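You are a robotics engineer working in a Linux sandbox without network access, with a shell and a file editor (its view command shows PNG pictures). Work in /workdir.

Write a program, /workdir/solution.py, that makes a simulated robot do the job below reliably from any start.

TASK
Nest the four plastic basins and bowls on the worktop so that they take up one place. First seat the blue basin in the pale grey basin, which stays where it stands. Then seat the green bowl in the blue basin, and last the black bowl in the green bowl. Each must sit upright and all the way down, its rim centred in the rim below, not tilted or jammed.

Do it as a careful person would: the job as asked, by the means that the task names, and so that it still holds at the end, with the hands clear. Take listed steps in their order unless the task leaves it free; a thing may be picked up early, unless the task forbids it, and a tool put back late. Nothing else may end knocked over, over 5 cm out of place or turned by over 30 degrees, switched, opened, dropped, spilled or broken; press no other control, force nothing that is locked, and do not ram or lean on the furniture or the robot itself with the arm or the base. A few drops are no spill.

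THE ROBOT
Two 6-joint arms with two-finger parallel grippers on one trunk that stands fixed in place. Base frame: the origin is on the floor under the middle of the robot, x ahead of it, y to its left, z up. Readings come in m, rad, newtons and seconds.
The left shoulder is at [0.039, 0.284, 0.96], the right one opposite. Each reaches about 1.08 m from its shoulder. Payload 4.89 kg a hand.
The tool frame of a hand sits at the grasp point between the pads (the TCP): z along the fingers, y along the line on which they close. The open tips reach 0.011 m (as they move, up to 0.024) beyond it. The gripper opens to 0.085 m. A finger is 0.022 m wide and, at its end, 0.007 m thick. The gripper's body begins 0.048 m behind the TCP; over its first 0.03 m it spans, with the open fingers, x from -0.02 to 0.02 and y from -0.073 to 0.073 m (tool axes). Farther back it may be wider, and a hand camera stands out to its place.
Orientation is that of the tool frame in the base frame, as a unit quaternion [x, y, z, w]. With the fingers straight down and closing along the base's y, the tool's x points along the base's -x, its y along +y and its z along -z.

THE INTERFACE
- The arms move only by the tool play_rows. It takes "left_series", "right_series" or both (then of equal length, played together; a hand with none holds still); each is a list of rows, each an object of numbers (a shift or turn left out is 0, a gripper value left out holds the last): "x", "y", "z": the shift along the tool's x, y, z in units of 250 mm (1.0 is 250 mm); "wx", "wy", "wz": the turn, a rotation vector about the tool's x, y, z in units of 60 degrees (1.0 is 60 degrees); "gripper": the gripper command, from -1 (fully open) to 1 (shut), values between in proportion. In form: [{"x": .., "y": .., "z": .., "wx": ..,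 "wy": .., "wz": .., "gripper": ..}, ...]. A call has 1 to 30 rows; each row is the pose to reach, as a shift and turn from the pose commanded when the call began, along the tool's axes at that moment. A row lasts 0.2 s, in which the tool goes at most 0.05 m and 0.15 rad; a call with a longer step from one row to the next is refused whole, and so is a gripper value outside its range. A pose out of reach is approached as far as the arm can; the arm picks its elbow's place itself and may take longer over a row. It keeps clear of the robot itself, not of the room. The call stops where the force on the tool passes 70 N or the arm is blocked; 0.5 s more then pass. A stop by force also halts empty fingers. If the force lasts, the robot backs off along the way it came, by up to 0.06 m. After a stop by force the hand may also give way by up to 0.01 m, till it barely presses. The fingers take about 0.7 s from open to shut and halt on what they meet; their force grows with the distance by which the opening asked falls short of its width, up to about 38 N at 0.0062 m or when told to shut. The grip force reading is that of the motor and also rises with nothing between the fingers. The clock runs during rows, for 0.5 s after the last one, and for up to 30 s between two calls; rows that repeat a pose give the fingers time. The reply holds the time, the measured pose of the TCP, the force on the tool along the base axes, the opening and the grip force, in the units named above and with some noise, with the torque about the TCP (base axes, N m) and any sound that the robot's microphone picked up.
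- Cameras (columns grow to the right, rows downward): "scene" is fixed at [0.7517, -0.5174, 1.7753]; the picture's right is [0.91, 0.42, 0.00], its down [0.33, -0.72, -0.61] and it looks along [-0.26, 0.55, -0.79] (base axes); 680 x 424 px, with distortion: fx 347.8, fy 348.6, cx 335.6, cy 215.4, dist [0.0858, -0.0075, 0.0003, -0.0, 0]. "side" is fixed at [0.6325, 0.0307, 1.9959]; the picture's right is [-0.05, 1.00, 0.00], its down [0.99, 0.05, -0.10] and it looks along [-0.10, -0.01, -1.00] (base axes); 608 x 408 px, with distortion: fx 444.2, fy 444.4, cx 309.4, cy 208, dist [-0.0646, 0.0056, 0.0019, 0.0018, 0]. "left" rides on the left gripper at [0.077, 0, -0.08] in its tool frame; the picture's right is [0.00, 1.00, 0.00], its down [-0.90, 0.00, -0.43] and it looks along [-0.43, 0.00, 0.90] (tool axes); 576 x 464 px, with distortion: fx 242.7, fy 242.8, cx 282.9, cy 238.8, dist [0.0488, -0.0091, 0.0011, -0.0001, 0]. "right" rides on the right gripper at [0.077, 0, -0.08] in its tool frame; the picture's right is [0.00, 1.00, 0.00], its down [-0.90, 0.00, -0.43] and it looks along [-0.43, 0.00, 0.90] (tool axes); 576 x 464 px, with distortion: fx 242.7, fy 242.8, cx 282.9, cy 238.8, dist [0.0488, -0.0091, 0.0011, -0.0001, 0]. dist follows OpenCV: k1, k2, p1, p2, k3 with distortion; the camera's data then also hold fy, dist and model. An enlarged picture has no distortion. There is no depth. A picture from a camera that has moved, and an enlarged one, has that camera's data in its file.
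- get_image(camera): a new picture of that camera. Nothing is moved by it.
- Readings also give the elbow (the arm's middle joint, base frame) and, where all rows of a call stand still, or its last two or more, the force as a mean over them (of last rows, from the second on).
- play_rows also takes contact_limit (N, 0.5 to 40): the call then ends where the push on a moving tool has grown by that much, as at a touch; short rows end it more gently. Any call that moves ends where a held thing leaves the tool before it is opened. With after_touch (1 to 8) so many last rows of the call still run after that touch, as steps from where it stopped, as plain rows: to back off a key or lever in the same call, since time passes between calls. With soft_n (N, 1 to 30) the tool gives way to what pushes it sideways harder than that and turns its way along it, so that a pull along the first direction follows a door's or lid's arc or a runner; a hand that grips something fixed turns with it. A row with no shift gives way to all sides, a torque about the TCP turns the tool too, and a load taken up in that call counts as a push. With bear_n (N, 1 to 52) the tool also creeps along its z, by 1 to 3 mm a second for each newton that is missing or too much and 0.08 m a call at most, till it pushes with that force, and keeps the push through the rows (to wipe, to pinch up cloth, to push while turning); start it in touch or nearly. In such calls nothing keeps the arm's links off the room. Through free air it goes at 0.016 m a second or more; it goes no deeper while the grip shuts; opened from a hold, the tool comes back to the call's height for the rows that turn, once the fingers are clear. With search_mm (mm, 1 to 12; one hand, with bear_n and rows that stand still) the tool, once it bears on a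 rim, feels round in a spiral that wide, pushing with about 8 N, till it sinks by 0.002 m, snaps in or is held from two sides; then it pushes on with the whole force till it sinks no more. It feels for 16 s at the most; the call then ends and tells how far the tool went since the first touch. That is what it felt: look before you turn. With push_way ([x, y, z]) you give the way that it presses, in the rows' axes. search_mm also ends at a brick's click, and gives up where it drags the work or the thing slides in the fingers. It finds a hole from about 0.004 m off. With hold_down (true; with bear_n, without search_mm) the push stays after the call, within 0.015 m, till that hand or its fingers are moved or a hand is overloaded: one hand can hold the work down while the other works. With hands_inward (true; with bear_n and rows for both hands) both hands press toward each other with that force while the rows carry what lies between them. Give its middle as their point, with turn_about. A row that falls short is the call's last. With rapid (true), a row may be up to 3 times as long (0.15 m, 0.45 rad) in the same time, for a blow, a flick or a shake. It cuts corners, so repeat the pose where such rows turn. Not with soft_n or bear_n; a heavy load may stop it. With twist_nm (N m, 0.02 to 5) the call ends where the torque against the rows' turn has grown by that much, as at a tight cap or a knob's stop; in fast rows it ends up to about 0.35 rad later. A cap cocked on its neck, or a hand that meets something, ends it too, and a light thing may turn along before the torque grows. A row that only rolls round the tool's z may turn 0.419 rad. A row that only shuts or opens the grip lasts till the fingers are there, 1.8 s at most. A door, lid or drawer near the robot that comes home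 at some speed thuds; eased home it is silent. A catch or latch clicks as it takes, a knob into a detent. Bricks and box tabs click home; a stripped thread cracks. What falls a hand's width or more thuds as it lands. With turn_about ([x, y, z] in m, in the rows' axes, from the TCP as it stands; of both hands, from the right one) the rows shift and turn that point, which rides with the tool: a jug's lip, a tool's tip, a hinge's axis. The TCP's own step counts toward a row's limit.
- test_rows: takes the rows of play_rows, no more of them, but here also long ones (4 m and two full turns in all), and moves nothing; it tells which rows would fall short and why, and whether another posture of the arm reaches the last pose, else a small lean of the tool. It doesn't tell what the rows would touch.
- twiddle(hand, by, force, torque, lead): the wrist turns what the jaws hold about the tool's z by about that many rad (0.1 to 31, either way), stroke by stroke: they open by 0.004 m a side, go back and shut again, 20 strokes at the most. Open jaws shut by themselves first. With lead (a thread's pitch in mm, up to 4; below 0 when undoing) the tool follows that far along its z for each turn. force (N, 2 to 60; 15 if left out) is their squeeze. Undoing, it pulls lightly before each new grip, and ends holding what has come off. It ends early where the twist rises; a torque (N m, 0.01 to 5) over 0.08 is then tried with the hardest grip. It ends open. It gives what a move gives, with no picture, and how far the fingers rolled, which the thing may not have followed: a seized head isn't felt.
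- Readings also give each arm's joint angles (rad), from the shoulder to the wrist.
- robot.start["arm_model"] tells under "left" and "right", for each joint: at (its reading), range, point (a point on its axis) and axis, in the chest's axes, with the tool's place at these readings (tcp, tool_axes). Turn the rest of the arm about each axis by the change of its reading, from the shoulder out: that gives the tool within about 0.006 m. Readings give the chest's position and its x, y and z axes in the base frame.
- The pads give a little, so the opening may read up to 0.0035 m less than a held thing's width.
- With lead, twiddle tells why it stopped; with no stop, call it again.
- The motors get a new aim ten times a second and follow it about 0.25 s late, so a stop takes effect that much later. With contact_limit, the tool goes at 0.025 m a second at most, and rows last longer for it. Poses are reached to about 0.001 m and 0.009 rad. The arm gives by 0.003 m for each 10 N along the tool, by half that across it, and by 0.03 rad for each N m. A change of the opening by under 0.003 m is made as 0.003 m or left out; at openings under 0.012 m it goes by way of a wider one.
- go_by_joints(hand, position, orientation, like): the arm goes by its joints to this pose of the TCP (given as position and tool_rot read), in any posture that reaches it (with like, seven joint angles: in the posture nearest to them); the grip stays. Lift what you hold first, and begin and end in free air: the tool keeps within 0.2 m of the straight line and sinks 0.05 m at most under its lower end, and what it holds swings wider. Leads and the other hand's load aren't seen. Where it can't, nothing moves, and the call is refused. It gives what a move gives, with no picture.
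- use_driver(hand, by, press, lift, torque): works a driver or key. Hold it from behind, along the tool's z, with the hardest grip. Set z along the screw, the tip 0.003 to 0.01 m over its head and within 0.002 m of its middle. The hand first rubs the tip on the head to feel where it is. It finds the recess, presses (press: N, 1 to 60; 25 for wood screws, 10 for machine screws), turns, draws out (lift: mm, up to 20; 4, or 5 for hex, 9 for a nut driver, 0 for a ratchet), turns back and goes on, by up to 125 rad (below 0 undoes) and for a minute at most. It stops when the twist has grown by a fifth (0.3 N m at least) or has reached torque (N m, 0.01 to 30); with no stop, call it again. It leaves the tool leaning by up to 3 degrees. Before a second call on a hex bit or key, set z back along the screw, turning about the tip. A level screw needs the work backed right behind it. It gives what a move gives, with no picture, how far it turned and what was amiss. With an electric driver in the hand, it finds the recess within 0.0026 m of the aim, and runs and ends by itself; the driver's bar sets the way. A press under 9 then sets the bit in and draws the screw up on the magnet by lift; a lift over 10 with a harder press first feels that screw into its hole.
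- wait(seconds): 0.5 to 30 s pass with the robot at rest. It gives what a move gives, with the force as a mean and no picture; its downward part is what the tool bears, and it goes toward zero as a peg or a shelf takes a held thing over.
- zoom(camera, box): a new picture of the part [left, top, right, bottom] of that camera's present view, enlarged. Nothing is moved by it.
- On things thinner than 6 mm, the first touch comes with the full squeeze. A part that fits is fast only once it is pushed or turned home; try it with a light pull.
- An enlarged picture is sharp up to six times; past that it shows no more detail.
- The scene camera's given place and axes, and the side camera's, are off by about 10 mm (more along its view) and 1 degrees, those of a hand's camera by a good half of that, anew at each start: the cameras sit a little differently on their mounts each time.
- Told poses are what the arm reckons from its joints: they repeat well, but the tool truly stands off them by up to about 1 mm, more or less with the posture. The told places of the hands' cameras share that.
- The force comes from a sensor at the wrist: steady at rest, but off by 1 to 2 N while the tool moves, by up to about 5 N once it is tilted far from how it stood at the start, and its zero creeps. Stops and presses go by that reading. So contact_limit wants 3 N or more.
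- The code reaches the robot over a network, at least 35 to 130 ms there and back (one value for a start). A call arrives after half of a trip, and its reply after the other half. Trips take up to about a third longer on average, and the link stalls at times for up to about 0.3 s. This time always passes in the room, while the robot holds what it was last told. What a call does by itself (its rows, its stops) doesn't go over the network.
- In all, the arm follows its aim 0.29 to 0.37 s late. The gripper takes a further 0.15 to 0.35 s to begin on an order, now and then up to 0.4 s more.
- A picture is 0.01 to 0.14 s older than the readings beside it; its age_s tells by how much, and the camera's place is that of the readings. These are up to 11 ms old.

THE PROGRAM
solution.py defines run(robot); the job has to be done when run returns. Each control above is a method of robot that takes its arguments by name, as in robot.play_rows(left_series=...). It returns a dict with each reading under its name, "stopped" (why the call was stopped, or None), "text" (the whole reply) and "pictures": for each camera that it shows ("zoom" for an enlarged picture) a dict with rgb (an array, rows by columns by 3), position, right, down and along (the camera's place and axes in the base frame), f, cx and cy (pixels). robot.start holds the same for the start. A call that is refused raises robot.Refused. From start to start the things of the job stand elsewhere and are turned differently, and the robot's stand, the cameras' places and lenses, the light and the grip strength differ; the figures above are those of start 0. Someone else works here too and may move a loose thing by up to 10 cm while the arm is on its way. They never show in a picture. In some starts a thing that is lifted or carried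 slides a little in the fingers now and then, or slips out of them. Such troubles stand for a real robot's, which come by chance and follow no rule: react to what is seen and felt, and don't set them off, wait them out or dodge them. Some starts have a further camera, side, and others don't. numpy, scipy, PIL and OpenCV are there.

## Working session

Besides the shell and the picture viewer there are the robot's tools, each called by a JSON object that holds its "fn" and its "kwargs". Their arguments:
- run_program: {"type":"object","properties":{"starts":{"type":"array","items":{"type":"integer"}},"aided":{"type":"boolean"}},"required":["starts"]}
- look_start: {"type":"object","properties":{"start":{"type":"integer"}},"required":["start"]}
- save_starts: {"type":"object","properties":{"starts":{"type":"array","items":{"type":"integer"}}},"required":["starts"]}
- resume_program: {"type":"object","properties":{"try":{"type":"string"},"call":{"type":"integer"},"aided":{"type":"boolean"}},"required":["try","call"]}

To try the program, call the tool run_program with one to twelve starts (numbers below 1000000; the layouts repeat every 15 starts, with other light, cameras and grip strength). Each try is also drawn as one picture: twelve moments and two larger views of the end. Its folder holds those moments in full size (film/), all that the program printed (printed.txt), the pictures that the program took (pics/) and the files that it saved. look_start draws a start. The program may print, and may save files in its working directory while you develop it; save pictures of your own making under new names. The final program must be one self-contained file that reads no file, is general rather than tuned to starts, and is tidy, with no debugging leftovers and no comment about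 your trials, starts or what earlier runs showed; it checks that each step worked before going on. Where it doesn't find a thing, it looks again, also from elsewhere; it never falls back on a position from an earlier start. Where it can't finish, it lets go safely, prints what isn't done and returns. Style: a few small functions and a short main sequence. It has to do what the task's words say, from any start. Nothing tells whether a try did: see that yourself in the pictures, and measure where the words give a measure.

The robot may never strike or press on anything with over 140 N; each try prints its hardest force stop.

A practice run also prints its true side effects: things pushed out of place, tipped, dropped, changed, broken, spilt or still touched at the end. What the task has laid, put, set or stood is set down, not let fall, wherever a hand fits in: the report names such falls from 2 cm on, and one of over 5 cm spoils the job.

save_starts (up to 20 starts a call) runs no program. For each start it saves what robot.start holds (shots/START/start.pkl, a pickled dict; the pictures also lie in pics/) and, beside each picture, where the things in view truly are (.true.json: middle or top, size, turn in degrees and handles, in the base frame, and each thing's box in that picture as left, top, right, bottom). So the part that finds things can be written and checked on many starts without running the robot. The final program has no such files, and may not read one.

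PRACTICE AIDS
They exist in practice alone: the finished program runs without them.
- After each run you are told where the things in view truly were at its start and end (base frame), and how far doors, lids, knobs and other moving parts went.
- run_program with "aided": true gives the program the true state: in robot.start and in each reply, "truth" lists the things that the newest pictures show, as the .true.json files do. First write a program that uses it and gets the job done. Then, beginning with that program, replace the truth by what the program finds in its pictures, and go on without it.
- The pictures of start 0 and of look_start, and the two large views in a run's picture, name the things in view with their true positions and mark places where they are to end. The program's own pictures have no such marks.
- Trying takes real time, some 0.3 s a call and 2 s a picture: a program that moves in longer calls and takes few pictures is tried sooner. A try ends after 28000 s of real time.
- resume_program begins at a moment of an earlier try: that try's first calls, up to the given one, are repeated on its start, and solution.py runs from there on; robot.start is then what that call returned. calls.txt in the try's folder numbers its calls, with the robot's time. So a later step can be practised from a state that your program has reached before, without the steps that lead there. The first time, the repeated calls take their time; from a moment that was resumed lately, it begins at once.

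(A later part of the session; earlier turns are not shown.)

```bash
cd /workdir; cat > dev/data.py <<'EOF'
import pickle,json,glob,numpy as np
def truth(i):
    T={}
    basins=set()
    for j in range(i%15,60,15):
      for f in glob.glob(f'/workdir/shots/{j}/pics/*.true.json'):
        for t in json.load(open(f))['things']:
            if 'centre' in t and t['name']=='plastic bowl':
                T['green' if t['size'][2]<0.07 else 'black']=np.array(t['centre'][:2]+[t['foot_top_z'][1]])
            if t['name']=='mixing basin':
                p=t.get('centre',t.get('top'))
                T['grey' if p[1]>0.24 else 'blue']=np.array(p[:2]+[0.986])
    return T
def start(i): return pickle.load(open(f'/workdir/shots/{i}/start.pkl','rb'))
EOF
cd dev; python3 -c "
from data import *
import cv2
print([i for i in range(60) if 'side' not in start(i)['pictures']])
for i in range(15): print(i,{k:v[:2].tolist() for k,v in truth(i).items()})
def proj(c,P):
    Rm=np.array([c['right'],c['down'],c['along']]); q=(P-c['position'])@Rm.T
    K=np.array([[c['f'],0,c['cx']],[0,c['fy'],c['cy']],[0,0,1]])
    return cv2.projectPoints(q.reshape(-1,1,3),np.zeros(3),np.zeros(3),K,np.array(c['dist'],float))[0].reshape(-1,2)
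rad={'grey':.095,'blue':.095,'green':.07,'black':.066}
S={k:[] for k in list(rad)+['wood']}
for i in range(60):
    s=start(i);T=truth(i)
    for cam,c in s['pictures'].items():
        h,w=c['rgb'].shape[:2]
        for k,p in list(T.items())+[('wood',np.r_[(T['green'][:2]+T['black'][:2])/2+[0.06,0],0.9])]:
            a=np.linspace(0,6.28,24); uv=proj(c,p+np.c_[np.cos(a),np.sin(a),0*a]*rad.get(k,0.03)*0.55).round().astype(int)
            if (uv<0).any() or (uv>=[w,h]).any() or (cam in('left','right') and uv[:,1].max()>285): continue
            S[k].append(np.median(c['rgb'][uv[:,1],uv[:,0]],0))
for k,v in S.items():
    v=np.array(v)+1; a=np.log(v[:,0]/v[:,1]); b=np.log(v[:,2]/v[:,1])
    print(k,len(v),'\n logR/G',np.percentile(a,[0,3,10,50,90,97,100]).round(2),'\n logB/G',np.percentile(b,[0,3,10,50,90,97,100]).round(2),'\n V',np.percentile(v.max(1),[0,3,10,50,90,97,100]))
ims=[cv2.resize(start(i)['pictures'][c]['rgb'][...,::-1],(384,309)) for i in (20,22,27,33,41,44,49,52,56,59) for c in ('right','left')]
cv2.imwrite('m.png',np.vstack([np.hstack(ims[k*4:k*4+4]) for k in range(5)]))
"
```

```text
[]
0 {'blue': [0.623, 0.122], 'grey': [0.602, 0.39], 'green': [0.608, -0.12], 'black': [0.594, -0.3]}
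1 {'blue': [0.7, 0.1], 'grey': [0.654, 0.393], 'green': [0.67, -0.114], 'black': [0.648, -0.298]}
2 {'blue': [0.61, 0.142], 'grey': [0.638, 0.434], 'green': [0.664, -0.068], 'black': [0.629, -0.383]}
3 {'blue': [0.706, 0.019], 'grey': [0.692, 0.314], 'green': [0.679, -0.17], 'black': [0.677, -0.552]}
4 {'blue': [0.743, 0.132], 'grey': [0.709, 0.381], 'green': [0.718, -0.129], 'black': [0.737, -0.444]}
5 {'blue': [0.718, 0.041], 'grey': [0.748, 0.334], 'green': [0.709, -0.371], 'black': [0.768, -0.575]}
6 {'blue': [0.748, 0.122], 'grey': [0.746, 0.387], 'green': [0.667, -0.079], 'black': [0.723, -0.267]}
7 {'blue': [0.604, 0.044], 'grey': [0.635, 0.309], 'green': [0.62, -0.308], 'black': [0.571, -0.523]}
8 {'blue': [0.659, 0.061], 'grey': [0.666, 0.306], 'green': [0.646, -0.194], 'black': [0.703, -0.391]}
9 {'blue': [0.637, 0.068], 'grey': [0.682, 0.372], 'green': [0.639, -0.236], 'black': [0.678, -0.472]}
10 {'blue': [0.7, 0.05], 'grey': [0.652, 0.276], 'green': [0.62, -0.152], 'black': [0.649, -0.465]}
11 {'blue': [0.667, 0.17], 'grey': [0.646, 0.416], 'green': [0.655, -0.059], 'black': [0.732, -0.478]}
12 {'blue': [0.65, 0.1], 'grey': [0.623, 0.315], 'green': [0.615, -0.108], 'black': [0.644, -0.576]}
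13 {'blue': [0.644, 0.071], 'grey': [0.593, 0.339], 'green': [0.574, -0.138], 'black': [0.664, -0.485]}
14 {'blue': [0.723, 0.123], 'grey': [0.729, 0.415], 'green': [0.748, -0.171], 'black': [0.683, -0.486]}
grey 122 
 logR/G [-0.13 -0.12 -0.11 -0.04  0.    0.02  0.05] 
 logB/G [-0.11 -0.09 -0.07 -0.02  0.03  0.05  0.07] 
 V [101.5   113.945 121.15  140.25  171.    189.185 205.   ]
blue 121 
 logR/G [-0.5  -0.45 -0.42 -0.36 -0.32 -0.29 -0.24] 
 logB/G [0.17 0.2  0.22 0.27 0.34 0.36 0.41] 
 V [ 83.5  89.1  95.  110.  134.  147.8 163.5]
green 135 
 logR/G [-0.47 -0.45 -0.43 -0.37 -0.29 -0.26 -0.11] 
 logB/G [-0.43 -0.38 -0.36 -0.29 -0.23 -0.2  -0.13] 
 V [ 76.    82.52  91.   115.   139.   150.49 172.  ]
black 124 
 logR/G [-0.09 -0.05  0.    0.07  0.16  0.21  0.34] 
 logB/G [-0.36 -0.31 -0.25 -0.11 -0.02  0.    0.06] 
 V [ 7.     9.535 13.    22.75  43.35  58.085 97.5  ]
wood 133 
 logR/G [-0.37 -0.27  0.14  0.21  0.26  0.27  0.31] 
 logB/G [-0.47 -0.42 -0.4  -0.34 -0.24 -0.18 -0.1 ] 
 V [115.   119.48 124.3  152.5  177.7  197.6  248.5 ]
```

View /workdir/dev/m.png

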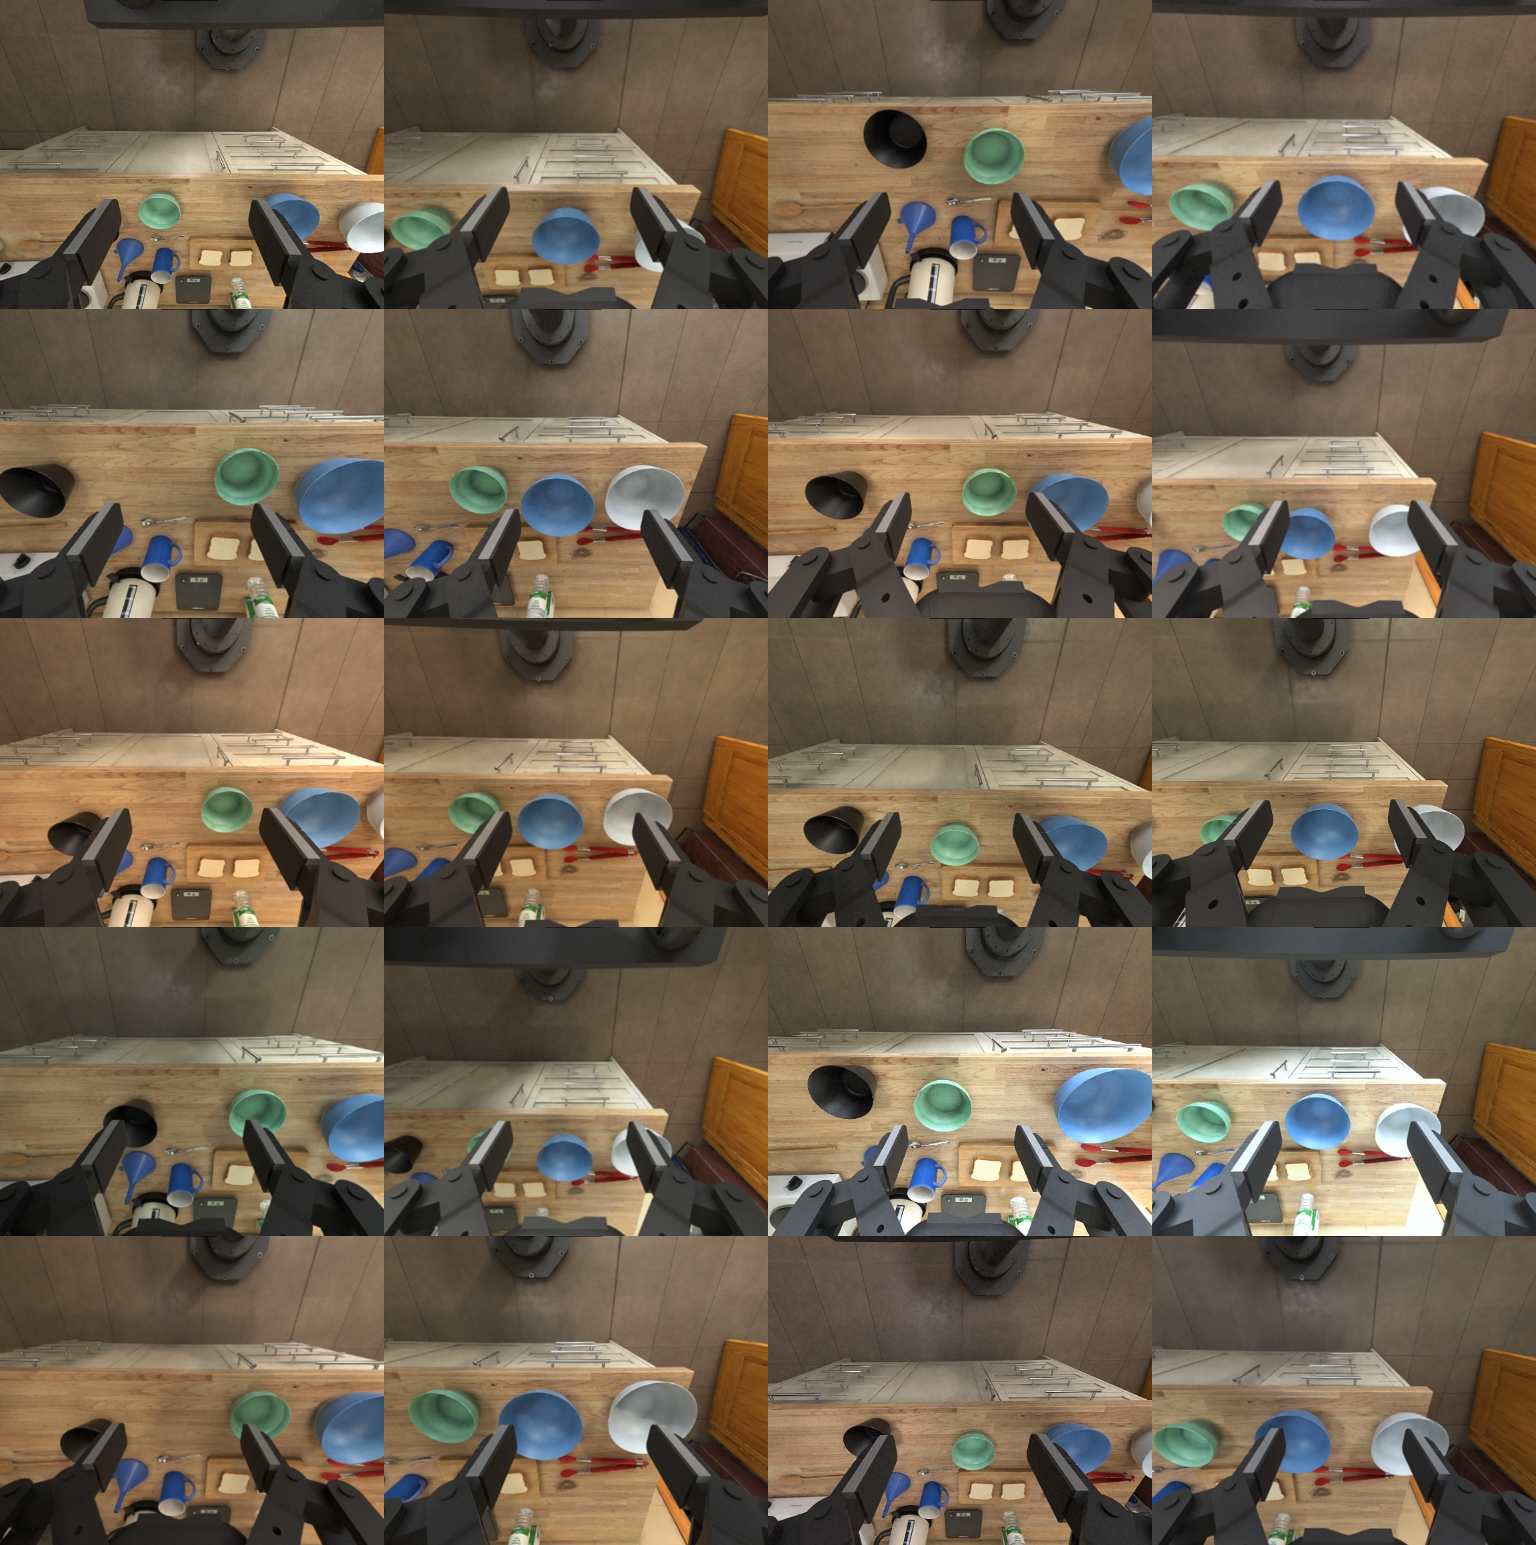

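```bash
cd /workdir; cat > dev/part1.py <<'EOF'
"""Nest four plastic bowls: blue in grey, green in blue, black in green.

Each bowl is found by fitting its rim circle to the pictures, pinched by its wall, measured
again in the fingers, levelled over the rim below, lowered till it touches, and checked.
"""
from collections import namedtuple

import cv2
import numpy as np
from scipy.optimize import least_squares
from scipy.spatial.transform import Rotation

# Rim radius, height, lean of the wall at the rim (rad), depth of the pinch, and how far
# the rim stands above the rim below when the bowl is all the way down (m).
Shape = namedtuple("Shape", "radius height lean pinch seat")
SHAPES = {
    "grey": Shape(0.095, 0.086, 0.30, 0.015, 0.0),
    "blue": Shape(0.095, 0.086, 0.30, 0.015, 0.018),
    "green": Shape(0.070, 0.060, 0.10, 0.013, -0.020),
    "black": Shape(0.066, 0.076, 0.32, 0.017, 0.020),
}
ORDER = list(SHAPES)

# A bowl's pose is the centre of its rim and the direction in which it opens.
Bowl = namedtuple("Bowl", "name centre axis")
# Points of a rim (from its centre), where their edges were seen, and the edges' normals.
Edges = namedtuple("Edges", "spokes pixels normals")

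UP = np.array([0.0, 0.0, 1.0])
USUAL_WORKTOP = 0.9
CELL = 0.004
GRID = np.stack(np.meshgrid(np.arange(0.36, 1.1, CELL), np.arange(-0.9, 0.9, CELL)), axis=-1)
RIM_POINTS = 120


# ---------------------------------------------------------------- geometry

def unit(vector):
    return vector / np.linalg.norm(vector, axis=-1, keepdims=True)


def apart(a, b):
    """Distance seen from above."""
    return float(np.hypot(a[0] - b[0], a[1] - b[1]))


def turn_between(a, b):
    return Rotation.align_vectors([b], [a])[0]


def tilt(bowl):
    return float(np.degrees(np.arccos(np.clip(bowl.axis[2], -1, 1))))


def spokes(bowl, count=RIM_POINTS):
    """Vectors from the rim's centre to points all round the rim."""
    angle = np.arange(count) * 2 * np.pi / count
    flat = np.c_[np.cos(angle), np.sin(angle), np.zeros(count)]
    return turn_between(UP, bowl.axis).apply(flat) * SHAPES[bowl.name].radius


def bowl_outline(bowl):
    """Points whose hull holds the bowl."""
    shape, rim = SHAPES[bowl.name], spokes(bowl, 36)
    foot = rim * (1 - np.tan(shape.lean) * shape.height / shape.radius) - bowl.axis * shape.height
    return bowl.centre + np.r_[rim, foot]


def gripper_outline(gap):
    """Sets of points, in the tool frame, whose hulls hold the two fingers and the palm."""
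    reach = 0.024 - 0.013 * (gap / 0.085) ** 2
    finger = np.array([[x * half_width, gap / 2 + y, reach + z]
                       for half_width, y, z in [(0.011, 0, 0), (0.011, 0.008, 0), (0.02, 0, -0.045),
                                                (0.02, 0.03, -0.045), (0.02, -0.03, -0.07)]
                       for x in (-1, 1)])
    palm = np.array([[x, y, z] for x in (-0.03, 0.03) for y in (-0.075, 0.075) for z in (-0.048, -0.06)])
    knuckle = np.r_[finger[4:], palm[palm[:, 1] > 0]]
    return [part * [1, side, 1] for part in (finger[:8], knuckle) for side in (-1, 1)] + [palm]


# ---------------------------------------------------------------- seeing

def above(value, level, softness):
    return np.clip(0.5 + (value - level) / (2 * softness), 0, 1)


def likeness(rgb, name):
    """How much colours look like a bowl's, or like the worktop's wood, from 0 to 1."""
    red, green, blue = np.moveaxis(np.log(rgb + 6), -1, 0)
    bright = rgb.max(axis=-1)
    if name == "blue":
        return above(blue - red, 0.27, 0.12) * above(blue - green, 0.06, 0.06)
    if name == "green":
        return above(green - red, 0.08, 0.08) * above(green - blue, 0.04, 0.06)
    if name == "grey":
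        return above(-abs(blue - red), -0.24, 0.1) * above(-abs(green - red), -0.22, 0.06) * above(bright, 70, 20)
    if name == "black":
        plain = above(-np.ptp(rgb, axis=-1), -22, 10)
        return np.maximum(above(-bright, -40, 20), plain * above(-bright, -110, 50))
    return above(red - blue, 0.2, 0.08) * above(red - green, 0.02, 0.04) * above(green - blue, 0.08, 0.04)


class View:
    """A picture, its camera corrected for a mounting error, and the parts that are hidden."""

    def __init__(self, picture, error=np.zeros(6)):
        self.picture, self.error = picture, error
        self.rgb = cv2.GaussianBlur(picture["rgb"].astype(np.float32), (0, 0), 0.7)
        self.eye = np.asarray(picture["position"])
        self.axes = np.array([picture["right"], picture["down"], picture["along"]])
        self.clear = np.zeros(self.rgb.shape[:2], np.uint8)
        self.clear[4:-4, 4:-4] = 1

    def project(self, points, error=None):
        error = self.error if error is None else error
        seen = (points - self.eye) @ self.axes.T @ Rotation.from_rotvec(error[3:]).as_matrix() + error[:3]
        flat = seen[..., :2] / np.maximum(seen[..., 2:], 0.005)
        flat *= 2 / np.maximum(2, np.linalg.norm(flat, axis=-1, keepdims=True))
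        x, y, camera = flat[..., 0], flat[..., 1], self.picture
        k1, k2, p1, p2, k3 = camera.get("dist", np.zeros(5))
        r2 = x * x + y * y
        radial = 1 + r2 * (k1 + r2 * (k2 + r2 * k3))
        u = x * radial + 2 * p1 * x * y + p2 * (r2 + 2 * x * x)
        v = y * radial + 2 * p2 * x * y + p1 * (r2 + 2 * y * y)
        return np.stack([camera["cx"] + camera["f"] * u, camera["cy"] + camera.get("fy", camera["f"]) * v], -1)

    def hide(self, points, margin=6):
        hull = cv2.convexHull(self.project(points).round().astype(np.int32))
        cv2.fillConvexPoly(self.clear, hull, 0)
        cv2.polylines(self.clear, [hull], True, 0, 2 * margin)

    def colours(self, pixels):
        return cv2.remap(self.rgb, pixels.astype(np.float32), None, cv2.INTER_LINEAR, borderMode=cv2.BORDER_REPLICATE)

    def shows(self, pixels):
        return cv2.remap(self.clear, pixels.astype(np.float32), None, cv2.INTER_NEAREST) > 0

    def from_above(self, name, height):
        """Likeness and visibility of every cell of the grid, laid level at a height."""
        pixels = self.project(np.dstack([GRID, np.full(GRID.shape[:2], height)]))
        return likeness(self.colours(pixels), name), self.shows(pixels)


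def rim_votes(view, name, height):
    """For every cell, the share of a level rim round it at which the bowl's colour ends."""
    like, shown = view.from_above(name, height)
    shown = cv2.erode(shown.astype(np.uint8), np.ones((3, 3)))
    radius = SHAPES[name].radius / CELL
    offsets = np.mgrid[-30:31, -30:31].astype(np.float32)
    distance = np.hypot(*offsets) + 1e-6
    ring = np.exp(-0.5 * ((distance - radius) / 1.5) ** 2) / (2 * np.pi * radius * distance)
    return -sum(cv2.filter2D(slope * shown, -1, offset * ring, borderType=cv2.BORDER_CONSTANT)
                for slope, offset in zip(np.gradient(like), offsets))


def peaks(votes, count, least):
    """The places with the most votes, best first."""
    votes, places = votes.copy(), []
    while len(places) < count and votes.max() > least:
        places.append(GRID[np.unravel_index(votes.argmax(), votes.shape)])
        votes[np.linalg.norm(GRID - places[-1], axis=-1) < 0.04] = 0
    return places


def rim_edges(view, bowl, reach):
    """Edges within `reach` pixels of the rim where it is the bowl's outline, and how many were sought."""
    rim = spokes(bowl)
    pixels = view.project(bowl.centre + rim)
    normals = unit(np.roll(pixels, 1, 0) - np.roll(pixels, -1, 0))[:, ::-1] * [1, -1]
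    normals *= np.sign(np.sum(normals * (pixels - pixels.mean(0))))
    lean = SHAPES[bowl.name].lean - 0.05
    outward = unit(rim) * np.cos(lean) - bowl.axis * np.sin(lean)
    sought = (np.sum(outward * (view.eye - bowl.centre - rim), 1) < 0) & view.shows(pixels[None])[0]

    steps = np.arange(-reach - 3, reach + 3.1, 0.5)
    lines = pixels[:, None] + steps[:, None] * normals[:, None]
    colours = view.colours(lines)
    like = likeness(colours, bowl.name)
    slope = np.linalg.norm(np.gradient(colours, axis=1), axis=-1)
    drop = (like[:, :-12] + like[:, 2:-10] - like[:, 10:-2] - like[:, 12:]) / 2
    score = slope[:, 6:-6] * drop * (drop > 0.2) * view.shows(lines)[:, 6:-6]
    found = sought & (score.max(1) > 0.5)
    near = score.argmax(1)[:, None] + 6 + np.arange(-3, 4)
    weight = np.take_along_axis(slope, near, 1) ** 3 + 1e-9
    pixels = pixels + normals * (np.sum(weight * steps[near], 1) / weight.sum(1))[:, None]
    return Edges(rim[found], pixels[found], normals[found]), int(sought.sum())


def misfit(view, edges, points, error=None):
    return np.sum((view.project(points, error) - edges.pixels) * edges.normals, 1)


def fit_rim(view, guess, height_slack=0.02, tilt_slack=0.2, reaches=(14, 10, 6, 3, 3)):
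    """Move a guessed rim onto the edges. Returns the bowl, its edges and their share, or None."""
    bowl = guess
    for reach in reaches:
        edges, sought = rim_edges(view, bowl, reach)
        if len(edges.spokes) < RIM_POINTS // 6:
            return None

        def moved(change):
            turn = Rotation.from_rotvec(change[3:] @ unit(spokes(bowl, 4)[:2]))
            return Bowl(bowl.name, bowl.centre + change[:3], turn.apply(bowl.axis)), turn.apply(edges.spokes)

        def residuals(change):
            trial, rim = moved(change)
            off = misfit(view, edges, trial.centre + rim)
            tempered = off / (1 + (off / (0.2 * reach)) ** 2) ** 0.35
            return np.r_[tempered, (trial.centre[2] - guess.centre[2]) / height_slack,
                         (trial.axis - guess.axis) / tilt_slack]

        bowl, rim = moved(least_squares(residuals, np.zeros(5), x_scale=[1, 1, 1, 10, 10], max_nfev=12).x)
    good = abs(misfit(view, edges, bowl.centre + rim)) < 1.0
    if good.sum() < max(RIM_POINTS // 5, 0.65 * sought):
        return None
    return bowl, Edges(rim[good], edges.pixels[good], edges.normals[good]), good.sum() / sought
EOF
cat > dev/t_coarse.py <<'EOF'
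from data import *
from part1 import *
import time
def views(s):
    out={}
    for cam,p in s['pictures'].items():
        v=View(p)
        if cam in('left','right'):
            R=Rotation.from_quat(s[cam+'_tool_rot'])
            for part in gripper_outline(s[cam+'_finger_gap']): v.hide(R.apply(part)+s[cam+'_position'])
        out[cam]=v
    return out
if __name__=='__main__':
  t=time.time()
  M=[]
  for i in range(60):
    s=start(i);T=truth(i);V=views(s)
    for cam in('left','right'):
        R=Rotation.from_quat(s[cam+'_tool_rot']); p=s['pictures'][cam]
        M.append(np.r_[R.inv().apply(p['position']-np.array(s[cam+'_position'])),R.inv().apply(p['along']),p['f']])
    for n in ORDER:
        maps={c:rim_votes(v,n,0.9+SHAPES[n].height) for c,v in V.items()}
        for use in (['scene','left','right','side'],['scene','left','right'],['scene']):
            tot=sum(cv2.GaussianBlur(cv2.dilate(np.maximum(maps[c],0)**2,np.ones((7,7))),(0,0),2) for c in use)
            pk=peaks(tot,2,0.01)
            val=[tot[np.unravel_index(np.linalg.norm(GRID-p,axis=-1).argmin(),tot.shape)] for p in pk]
            e=apart(pk[0],T[n])
            if e>0.04 or val[1]>0.7*val[0]: print(i,n,len(use),'err %.3f'%e,np.round(pk,2).tolist(),np.round(val,2))
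  print(time.time()-t)
  M=np.array(M);print(M.min(0).round(3),M.max(0).round(3))
  ims=[]
  for i in (20,22,27,33,41,44):
    for c,v in views(start(i)).items():
        if c in('left','right'):
            im=v.picture['rgb'][...,::-1].copy(); im[v.clear==0,2]=160; ims.append(cv2.resize(im,(384,309)))
  cv2.imwrite('m.png',np.vstack([np.hstack(ims[k*4:k*4+4]) for k in range(3)]))
EOF
cd dev; python3 t_coarse.py
```

```text
4 black 3 err 0.045 [[0.75, -0.4], [0.73, -0.44]] [0.41 0.1 ]
4 black 1 err 0.049 [[0.75, -0.4], [0.72, -0.43]] [0.4  0.07]
10 grey 1 err 0.014 [[0.66, 0.26], [0.66, 0.22]] [0.1  0.08]
15 grey 1 err 0.046 [[0.6, 0.34], [0.62, 0.31]] [0.49 0.12]
17 green 1 err 0.042 [[0.65, -0.03], [0.63, -0.06]] [0.68 0.1 ]
17 black 3 err 0.057 [[0.62, -0.33], [0.62, -0.37]] [0.42 0.25]
17 black 1 err 0.057 [[0.62, -0.33], [1.04, -0.08]] [0.39 0.12]
25 black 3 err 0.048 [[0.68, -0.43], [0.65, -0.46]] [0.41 0.23]
25 black 1 err 0.051 [[0.68, -0.43], [0.68, -0.47]] [0.4  0.06]
29 black 3 err 0.047 [[0.69, -0.53], [0.69, -0.49]] [0.45 0.11]
29 black 1 err 0.047 [[0.69, -0.53], [0.69, -0.49]] [0.44 0.09]
35 black 3 err 0.044 [[0.75, -0.54], [0.77, -0.57]] [0.33 0.16]
35 black 1 err 0.046 [[0.74, -0.54], [1.08, -0.75]] [0.32 0.09]
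36 green 3 err 0.006 [[0.66, -0.08], [0.66, -0.12]] [0.62 0.44]
36 green 1 err 0.046 [[0.66, -0.12], [0.66, -0.08]] [0.42 0.17]
36 black 1 err 0.045 [[0.72, -0.31], [0.74, -0.28]] [0.47 0.08]
43 grey 3 err 0.050 [[0.64, 0.36], [0.6, 0.34]] [0.64 0.31]
43 grey 1 err 0.050 [[0.64, 0.36], [0.66, 0.32]] [0.6 0.1]
43 blue 3 err 0.042 [[0.68, 0.08], [0.64, 0.07]] [0.54 0.47]
43 blue 1 err 0.046 [[0.69, 0.08], [0.72, 0.11]] [0.52 0.07]
43 green 1 err 0.044 [[0.62, -0.12], [0.58, -0.1]] [0.74 0.08]
48 black 3 err 0.063 [[0.7, -0.49], [0.67, -0.52]] [0.28 0.1 ]
48 black 1 err 0.063 [[0.7, -0.49], [1.08, -0.74]] [0.28 0.09]
53 grey 1 err 0.028 [[0.65, 0.33], [0.66, 0.29]] [0.15 0.13]
24.985331058502197
[ 7.500e-02 -1.000e-03 -8.000e-02 -4.320e-01 -2.000e-03  9.020e-01
  2.427e+02] [ 7.900e-02  1.000e-03 -7.500e-02 -4.270e-01  3.000e-03  9.040e-01
  2.427e+02]
```

View /workdir/dev/m.png

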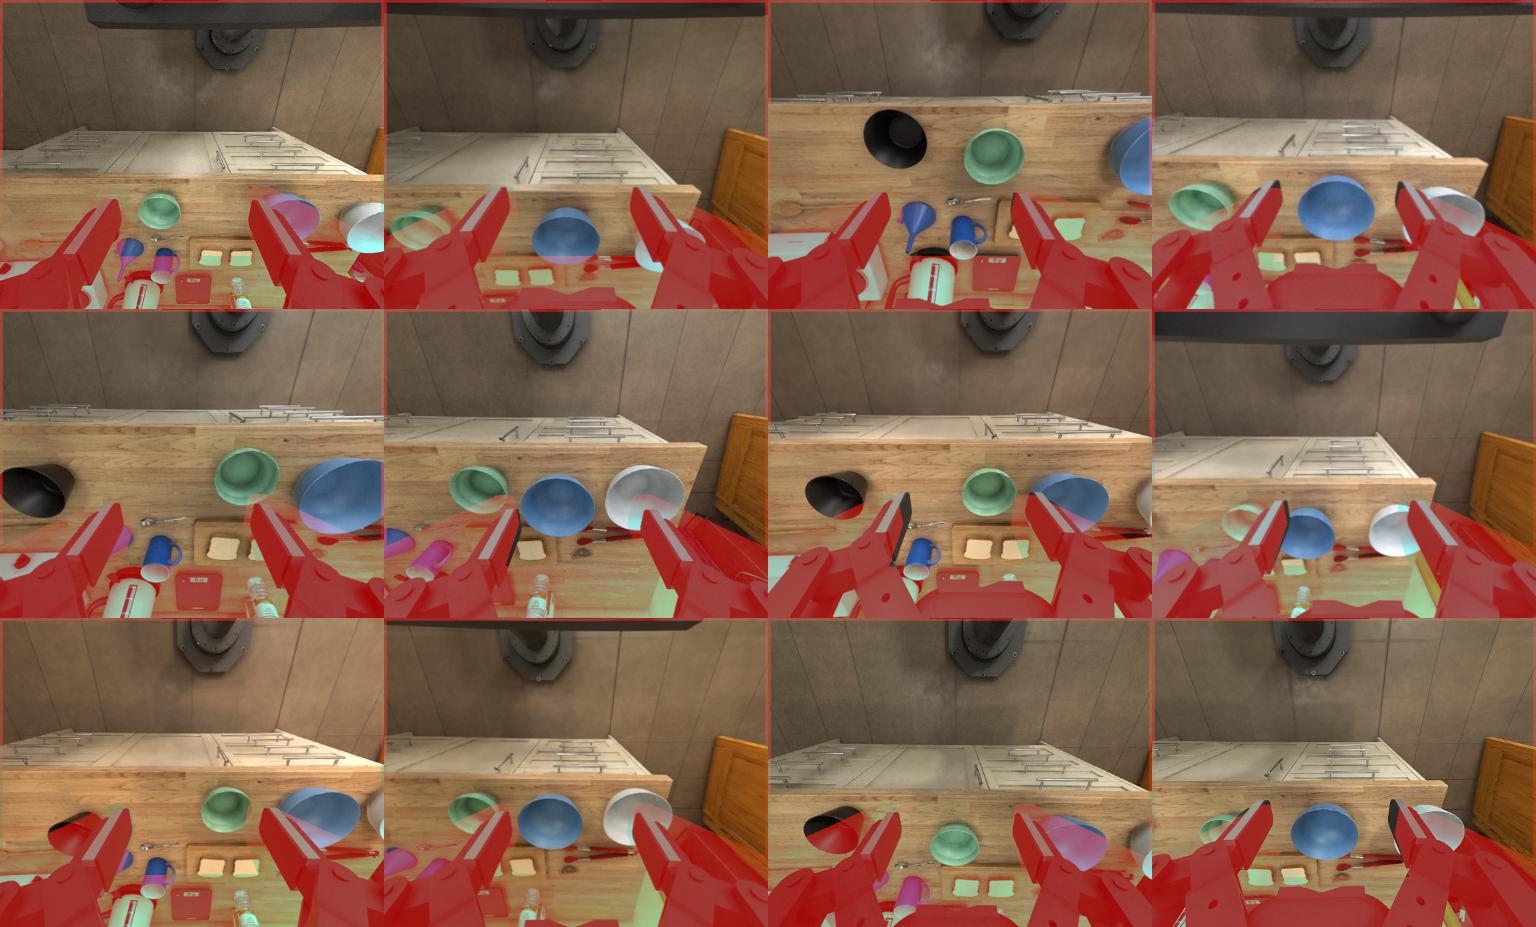

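```bash
cd /workdir; python3 - <<'EOF'
s=open('dev/part1.py').read()
a=s.index('def gripper_outline'); b=s.index('# ---------------------------------------------------------------- seeing')
s=s[:a]+'''def gripper_outline(gap):
    """Sets of points, in the tool frame, whose hulls hold the pads, the links and the palm."""
    tip = np.array([0, gap / 2, 0.024 - 0.013 * (gap / 0.085) ** 2])
    pad = tip + [[0.011, y, z] for y in (0, 0.008) for z in (0, -0.04)]
    link = np.r_[tip + [[0.015, 0, -0.036], [0.015, 0.028, -0.04]], [[0.02, 0.073, -0.05], [0.02, 0.01, -0.05]]]
    palm = np.array([[0.03, 0.04, -0.05], [0.03, -0.04, -0.05], [0.04, 0.04, -0.07], [0.04, -0.04, -0.07]])
    return [np.r_[part, part * [-1, 1, 1]] * [1, side, 1] for part in (pad, link, palm) for side in (-1, 1)]


'''+s[b:]
s+='''

def find_rim(view, name, heights):
    """The best supported rim of this bowl that starts out level at one of the heights."""
    fits = [fit_rim(view, Bowl(name, np.r_[place, height], UP))
            for height in heights for place in peaks(rim_votes(view, name, height), 2, 0.15)]
    return max(filter(None, fits), key=lambda fit: len(fit.edges.spokes) * fit.share, default=None)


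def solve_mount(sightings):
    """A camera's mounting error from several views of one level rim; also that rim and the misfit."""
    def residuals(unknown):
        offs = [misfit(view, fit.edges, unknown[6:] + fit.edges.spokes * [1, 1, 0], unknown[:6])
                for view, fit in sightings]
        return np.concatenate(offs + [unknown[:3] / 0.01, unknown[3:6] / 0.02])

    bowl = sightings[-1][1].bowl
    solved = least_squares(residuals, np.r_[np.zeros(6), bowl.centre], loss="soft_l1", f_scale=0.5, x_scale=0.001)
    return solved.x[:6], Bowl(bowl.name, solved.x[6:], UP), float(np.sqrt(np.mean(solved.fun ** 2)))
'''
s=s.replace('''Edges = namedtuple("Edges", "spokes pixels normals")
''','''Edges = namedtuple("Edges", "spokes pixels normals")
Fit = namedtuple("Fit", "bowl edges share")
''').replace('''    return bowl, Edges(rim[good], edges.pixels[good], edges.normals[good]), good.sum() / sought''','''    return Fit(bowl, Edges(rim[good], edges.pixels[good], edges.normals[good]), good.sum() / sought)''')
open('dev/part1.py','w').write(s)
EOF
cat > dev/part2.py <<'EOF'


# ---------------------------------------------------------------- one arm

class Setback(Exception):
    """A step did not work as planned."""


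class Arm:
    def __init__(self, robot, name, readings):
        self.robot, self.name, self.readings = robot, name, readings
        self.side = 1 if name == "left" else -1
        self.base = np.array(robot.start["arm_model"][name]["point"][0][:2])
        self.mount_error = None

    @property
    def position(self):
        return np.array(self.readings[self.name + "_position"])

    @property
    def rotation(self):
        return Rotation.from_quat(self.readings[self.name + "_tool_rot"])

    @property
    def gap(self):
        return self.readings[self.name + "_finger_gap"]

    def play(self, rows, **options):
        reply = self.robot.play_rows(**{self.name + "_series": rows}, **options)
        self.readings.update(reply)
        return reply["stopped"]

    def rows_to(self, poses):
        back, here = self.rotation.inv(), self.position
        steps = [np.r_[back.apply(position - here) / 0.25, (back * rotation).as_rotvec() / (np.pi / 3)]
                 for position, rotation in poses]
        return [dict(zip(("x", "y", "z", "wx", "wy", "wz"), map(float, step))) for step in steps]

    def follow(self, points, rotation, stride=0.04, **options):
        """Go through the points while turning, easing in and out. Returns why it stopped, if it did."""
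        points, start = np.vstack([self.position, points]), self.rotation
        way = np.r_[0, np.cumsum(np.linalg.norm(np.diff(points, axis=0), axis=1) + 1e-9)]
        turn = (start.inv() * rotation).as_rotvec()
        count = int(np.pi / 2 * max(way[-1] / stride, np.linalg.norm(turn) / 0.13)) + 1
        shares = np.r_[(1 - np.cos(np.pi * np.arange(1, count + 1) / count)) / 2, 1]
        poses = [(np.array([np.interp(share * way[-1], way, column) for column in points.T]),
                  start * Rotation.from_rotvec(share * turn)) for share in shares]
        for first in range(0, len(poses), 30):
            stopped = self.play(self.rows_to(poses[first:first + 30]), **options)
            if stopped:
                return stopped
        return None

    def move(self, points, rotation=None, **options):
        stopped = self.follow(points, self.rotation if rotation is None else rotation, **options)
        if stopped or np.linalg.norm(self.position - np.atleast_2d(points)[-1]) > 0.012:
            raise Setback(f"the {self.name} arm did not arrive: {stopped or 'it fell short'}")

    def travel(self, position, rotation, height):
        """Go to a pose without crossing below a height."""
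        ends = (self.position, position)
        self.move([np.r_[end[:2], max(end[2], height)] for end in ends] + [position], rotation)

    def grip(self, gap):
        self.play([{"gripper": 1 - 2 * gap / 0.085}])

    def view(self, picture=None):
        picture = picture or self.robot.get_image(camera=self.name)["pictures"][self.name]
        view = View(picture, np.zeros(6) if self.mount_error is None else self.mount_error)
        for part in gripper_outline(self.gap):
            view.hide(self.position + self.rotation.apply(part), 16 if self.mount_error is None else 6)
        return view

    def bearing(self, place):
        """The direction from a place to the arm's base, as an angle."""
        return np.arctan2(*(self.base - place[:2])[::-1])

    def facing(self, bearing, lean, axis=UP):
        """The tool's rotation along a leaning wall on that side of a bowl, and the way to that side."""
        outward = turn_between(UP, axis).apply([np.cos(bearing), np.sin(bearing), 0])
        along = -np.cos(lean) * axis - np.sin(lean) * outward
        across = self.side * (np.cos(lean) * outward - np.sin(lean) * axis)
        return Rotation.from_matrix(np.c_[np.cross(across, along), across, along]), outward

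    def pinch_pose(self, bowl, bearing):
        shape = SHAPES[bowl.name]
        rotation, outward = self.facing(bearing, shape.lean, bowl.axis)
        rim = bowl.centre + outward * (shape.radius - WALL / 2)
        return rim + rotation.apply([0, 0, shape.pinch - FINGERTIP]), rotation

    def to_tool(self, bowl):
        back = self.rotation.inv()
        return Bowl(bowl.name, back.apply(bowl.centre - self.position), back.apply(bowl.axis))

    def to_base(self, bowl):
        return Bowl(bowl.name, self.position + self.rotation.apply(bowl.centre), self.rotation.apply(bowl.axis))
EOF
cat > dev/exp3.py <<'EOF'
WALL=0.003; FINGERTIP=0.024
import pickle
def run(robot):
    rd=dict(robot.start)
    arms={h:Arm(robot,h,rd) for h in('left','right')}
    views=[View(p) for c,p in rd['pictures'].items() if c not in arms]+[a.view(rd['pictures'][h]) for h,a in arms.items()]
    guess={}
    for n in ORDER:
        tot=sum(cv2.GaussianBlur(cv2.dilate(np.maximum(rim_votes(v,n,0.9+SHAPES[n].height),0)**2,np.ones((7,7))),(0,0),2) for v in views)
        guess[n]=np.r_[peaks(tot,1,0.01)[0],0.9+SHAPES[n].height]
    print(guess)
    log=[]
    for h,a in arms.items():
        a.move([0.38,0.5*a.side,1.25],Rotation.from_quat([0,1,0,0])); a.grip(0.03)
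    for h,names in(('left',['grey','blue']),('right',['green','black'])):
        a=arms[h]
        for n in names:
            c=guess[n]; b0=a.bearing(c)
            for db,lean,out,up in [(0,0.3,0.1,0.2),(-0.8,0.1,0.0,0.14),(0.0,0.55,0.16,0.09),(0.8,0.2,0.04,0.12),(0,0.3,0.09,0.08)]:
                R,o=a.facing(b0+db,lean)
                try: a.move(c+o*out+UP*up,R)
                except Setback as e: print(e); continue
                v=a.view()
                f=find_rim(v,n,[c[2]])
                print(h,n,db,rd[h+'_joint angles'],f and (f.bowl.centre.round(4),round(tilt(f.bowl),1),len(f.edges.spokes),round(f.share,2)))
                if f: c=np.r_[f.bowl.centre[:2],c[2]]
                log.append((h,n,v.picture,a.position,a.rotation.as_quat(),a.gap))
        a.travel(np.array([0.38,0.5*a.side,1.25]),Rotation.from_quat([0,1,0,0]),1.15)
    pickle.dump(log,open('log.pkl','wb'))
EOF
cat dev/part1.py dev/part2.py dev/exp3.py > solution.py
```

```text
(no output)
```

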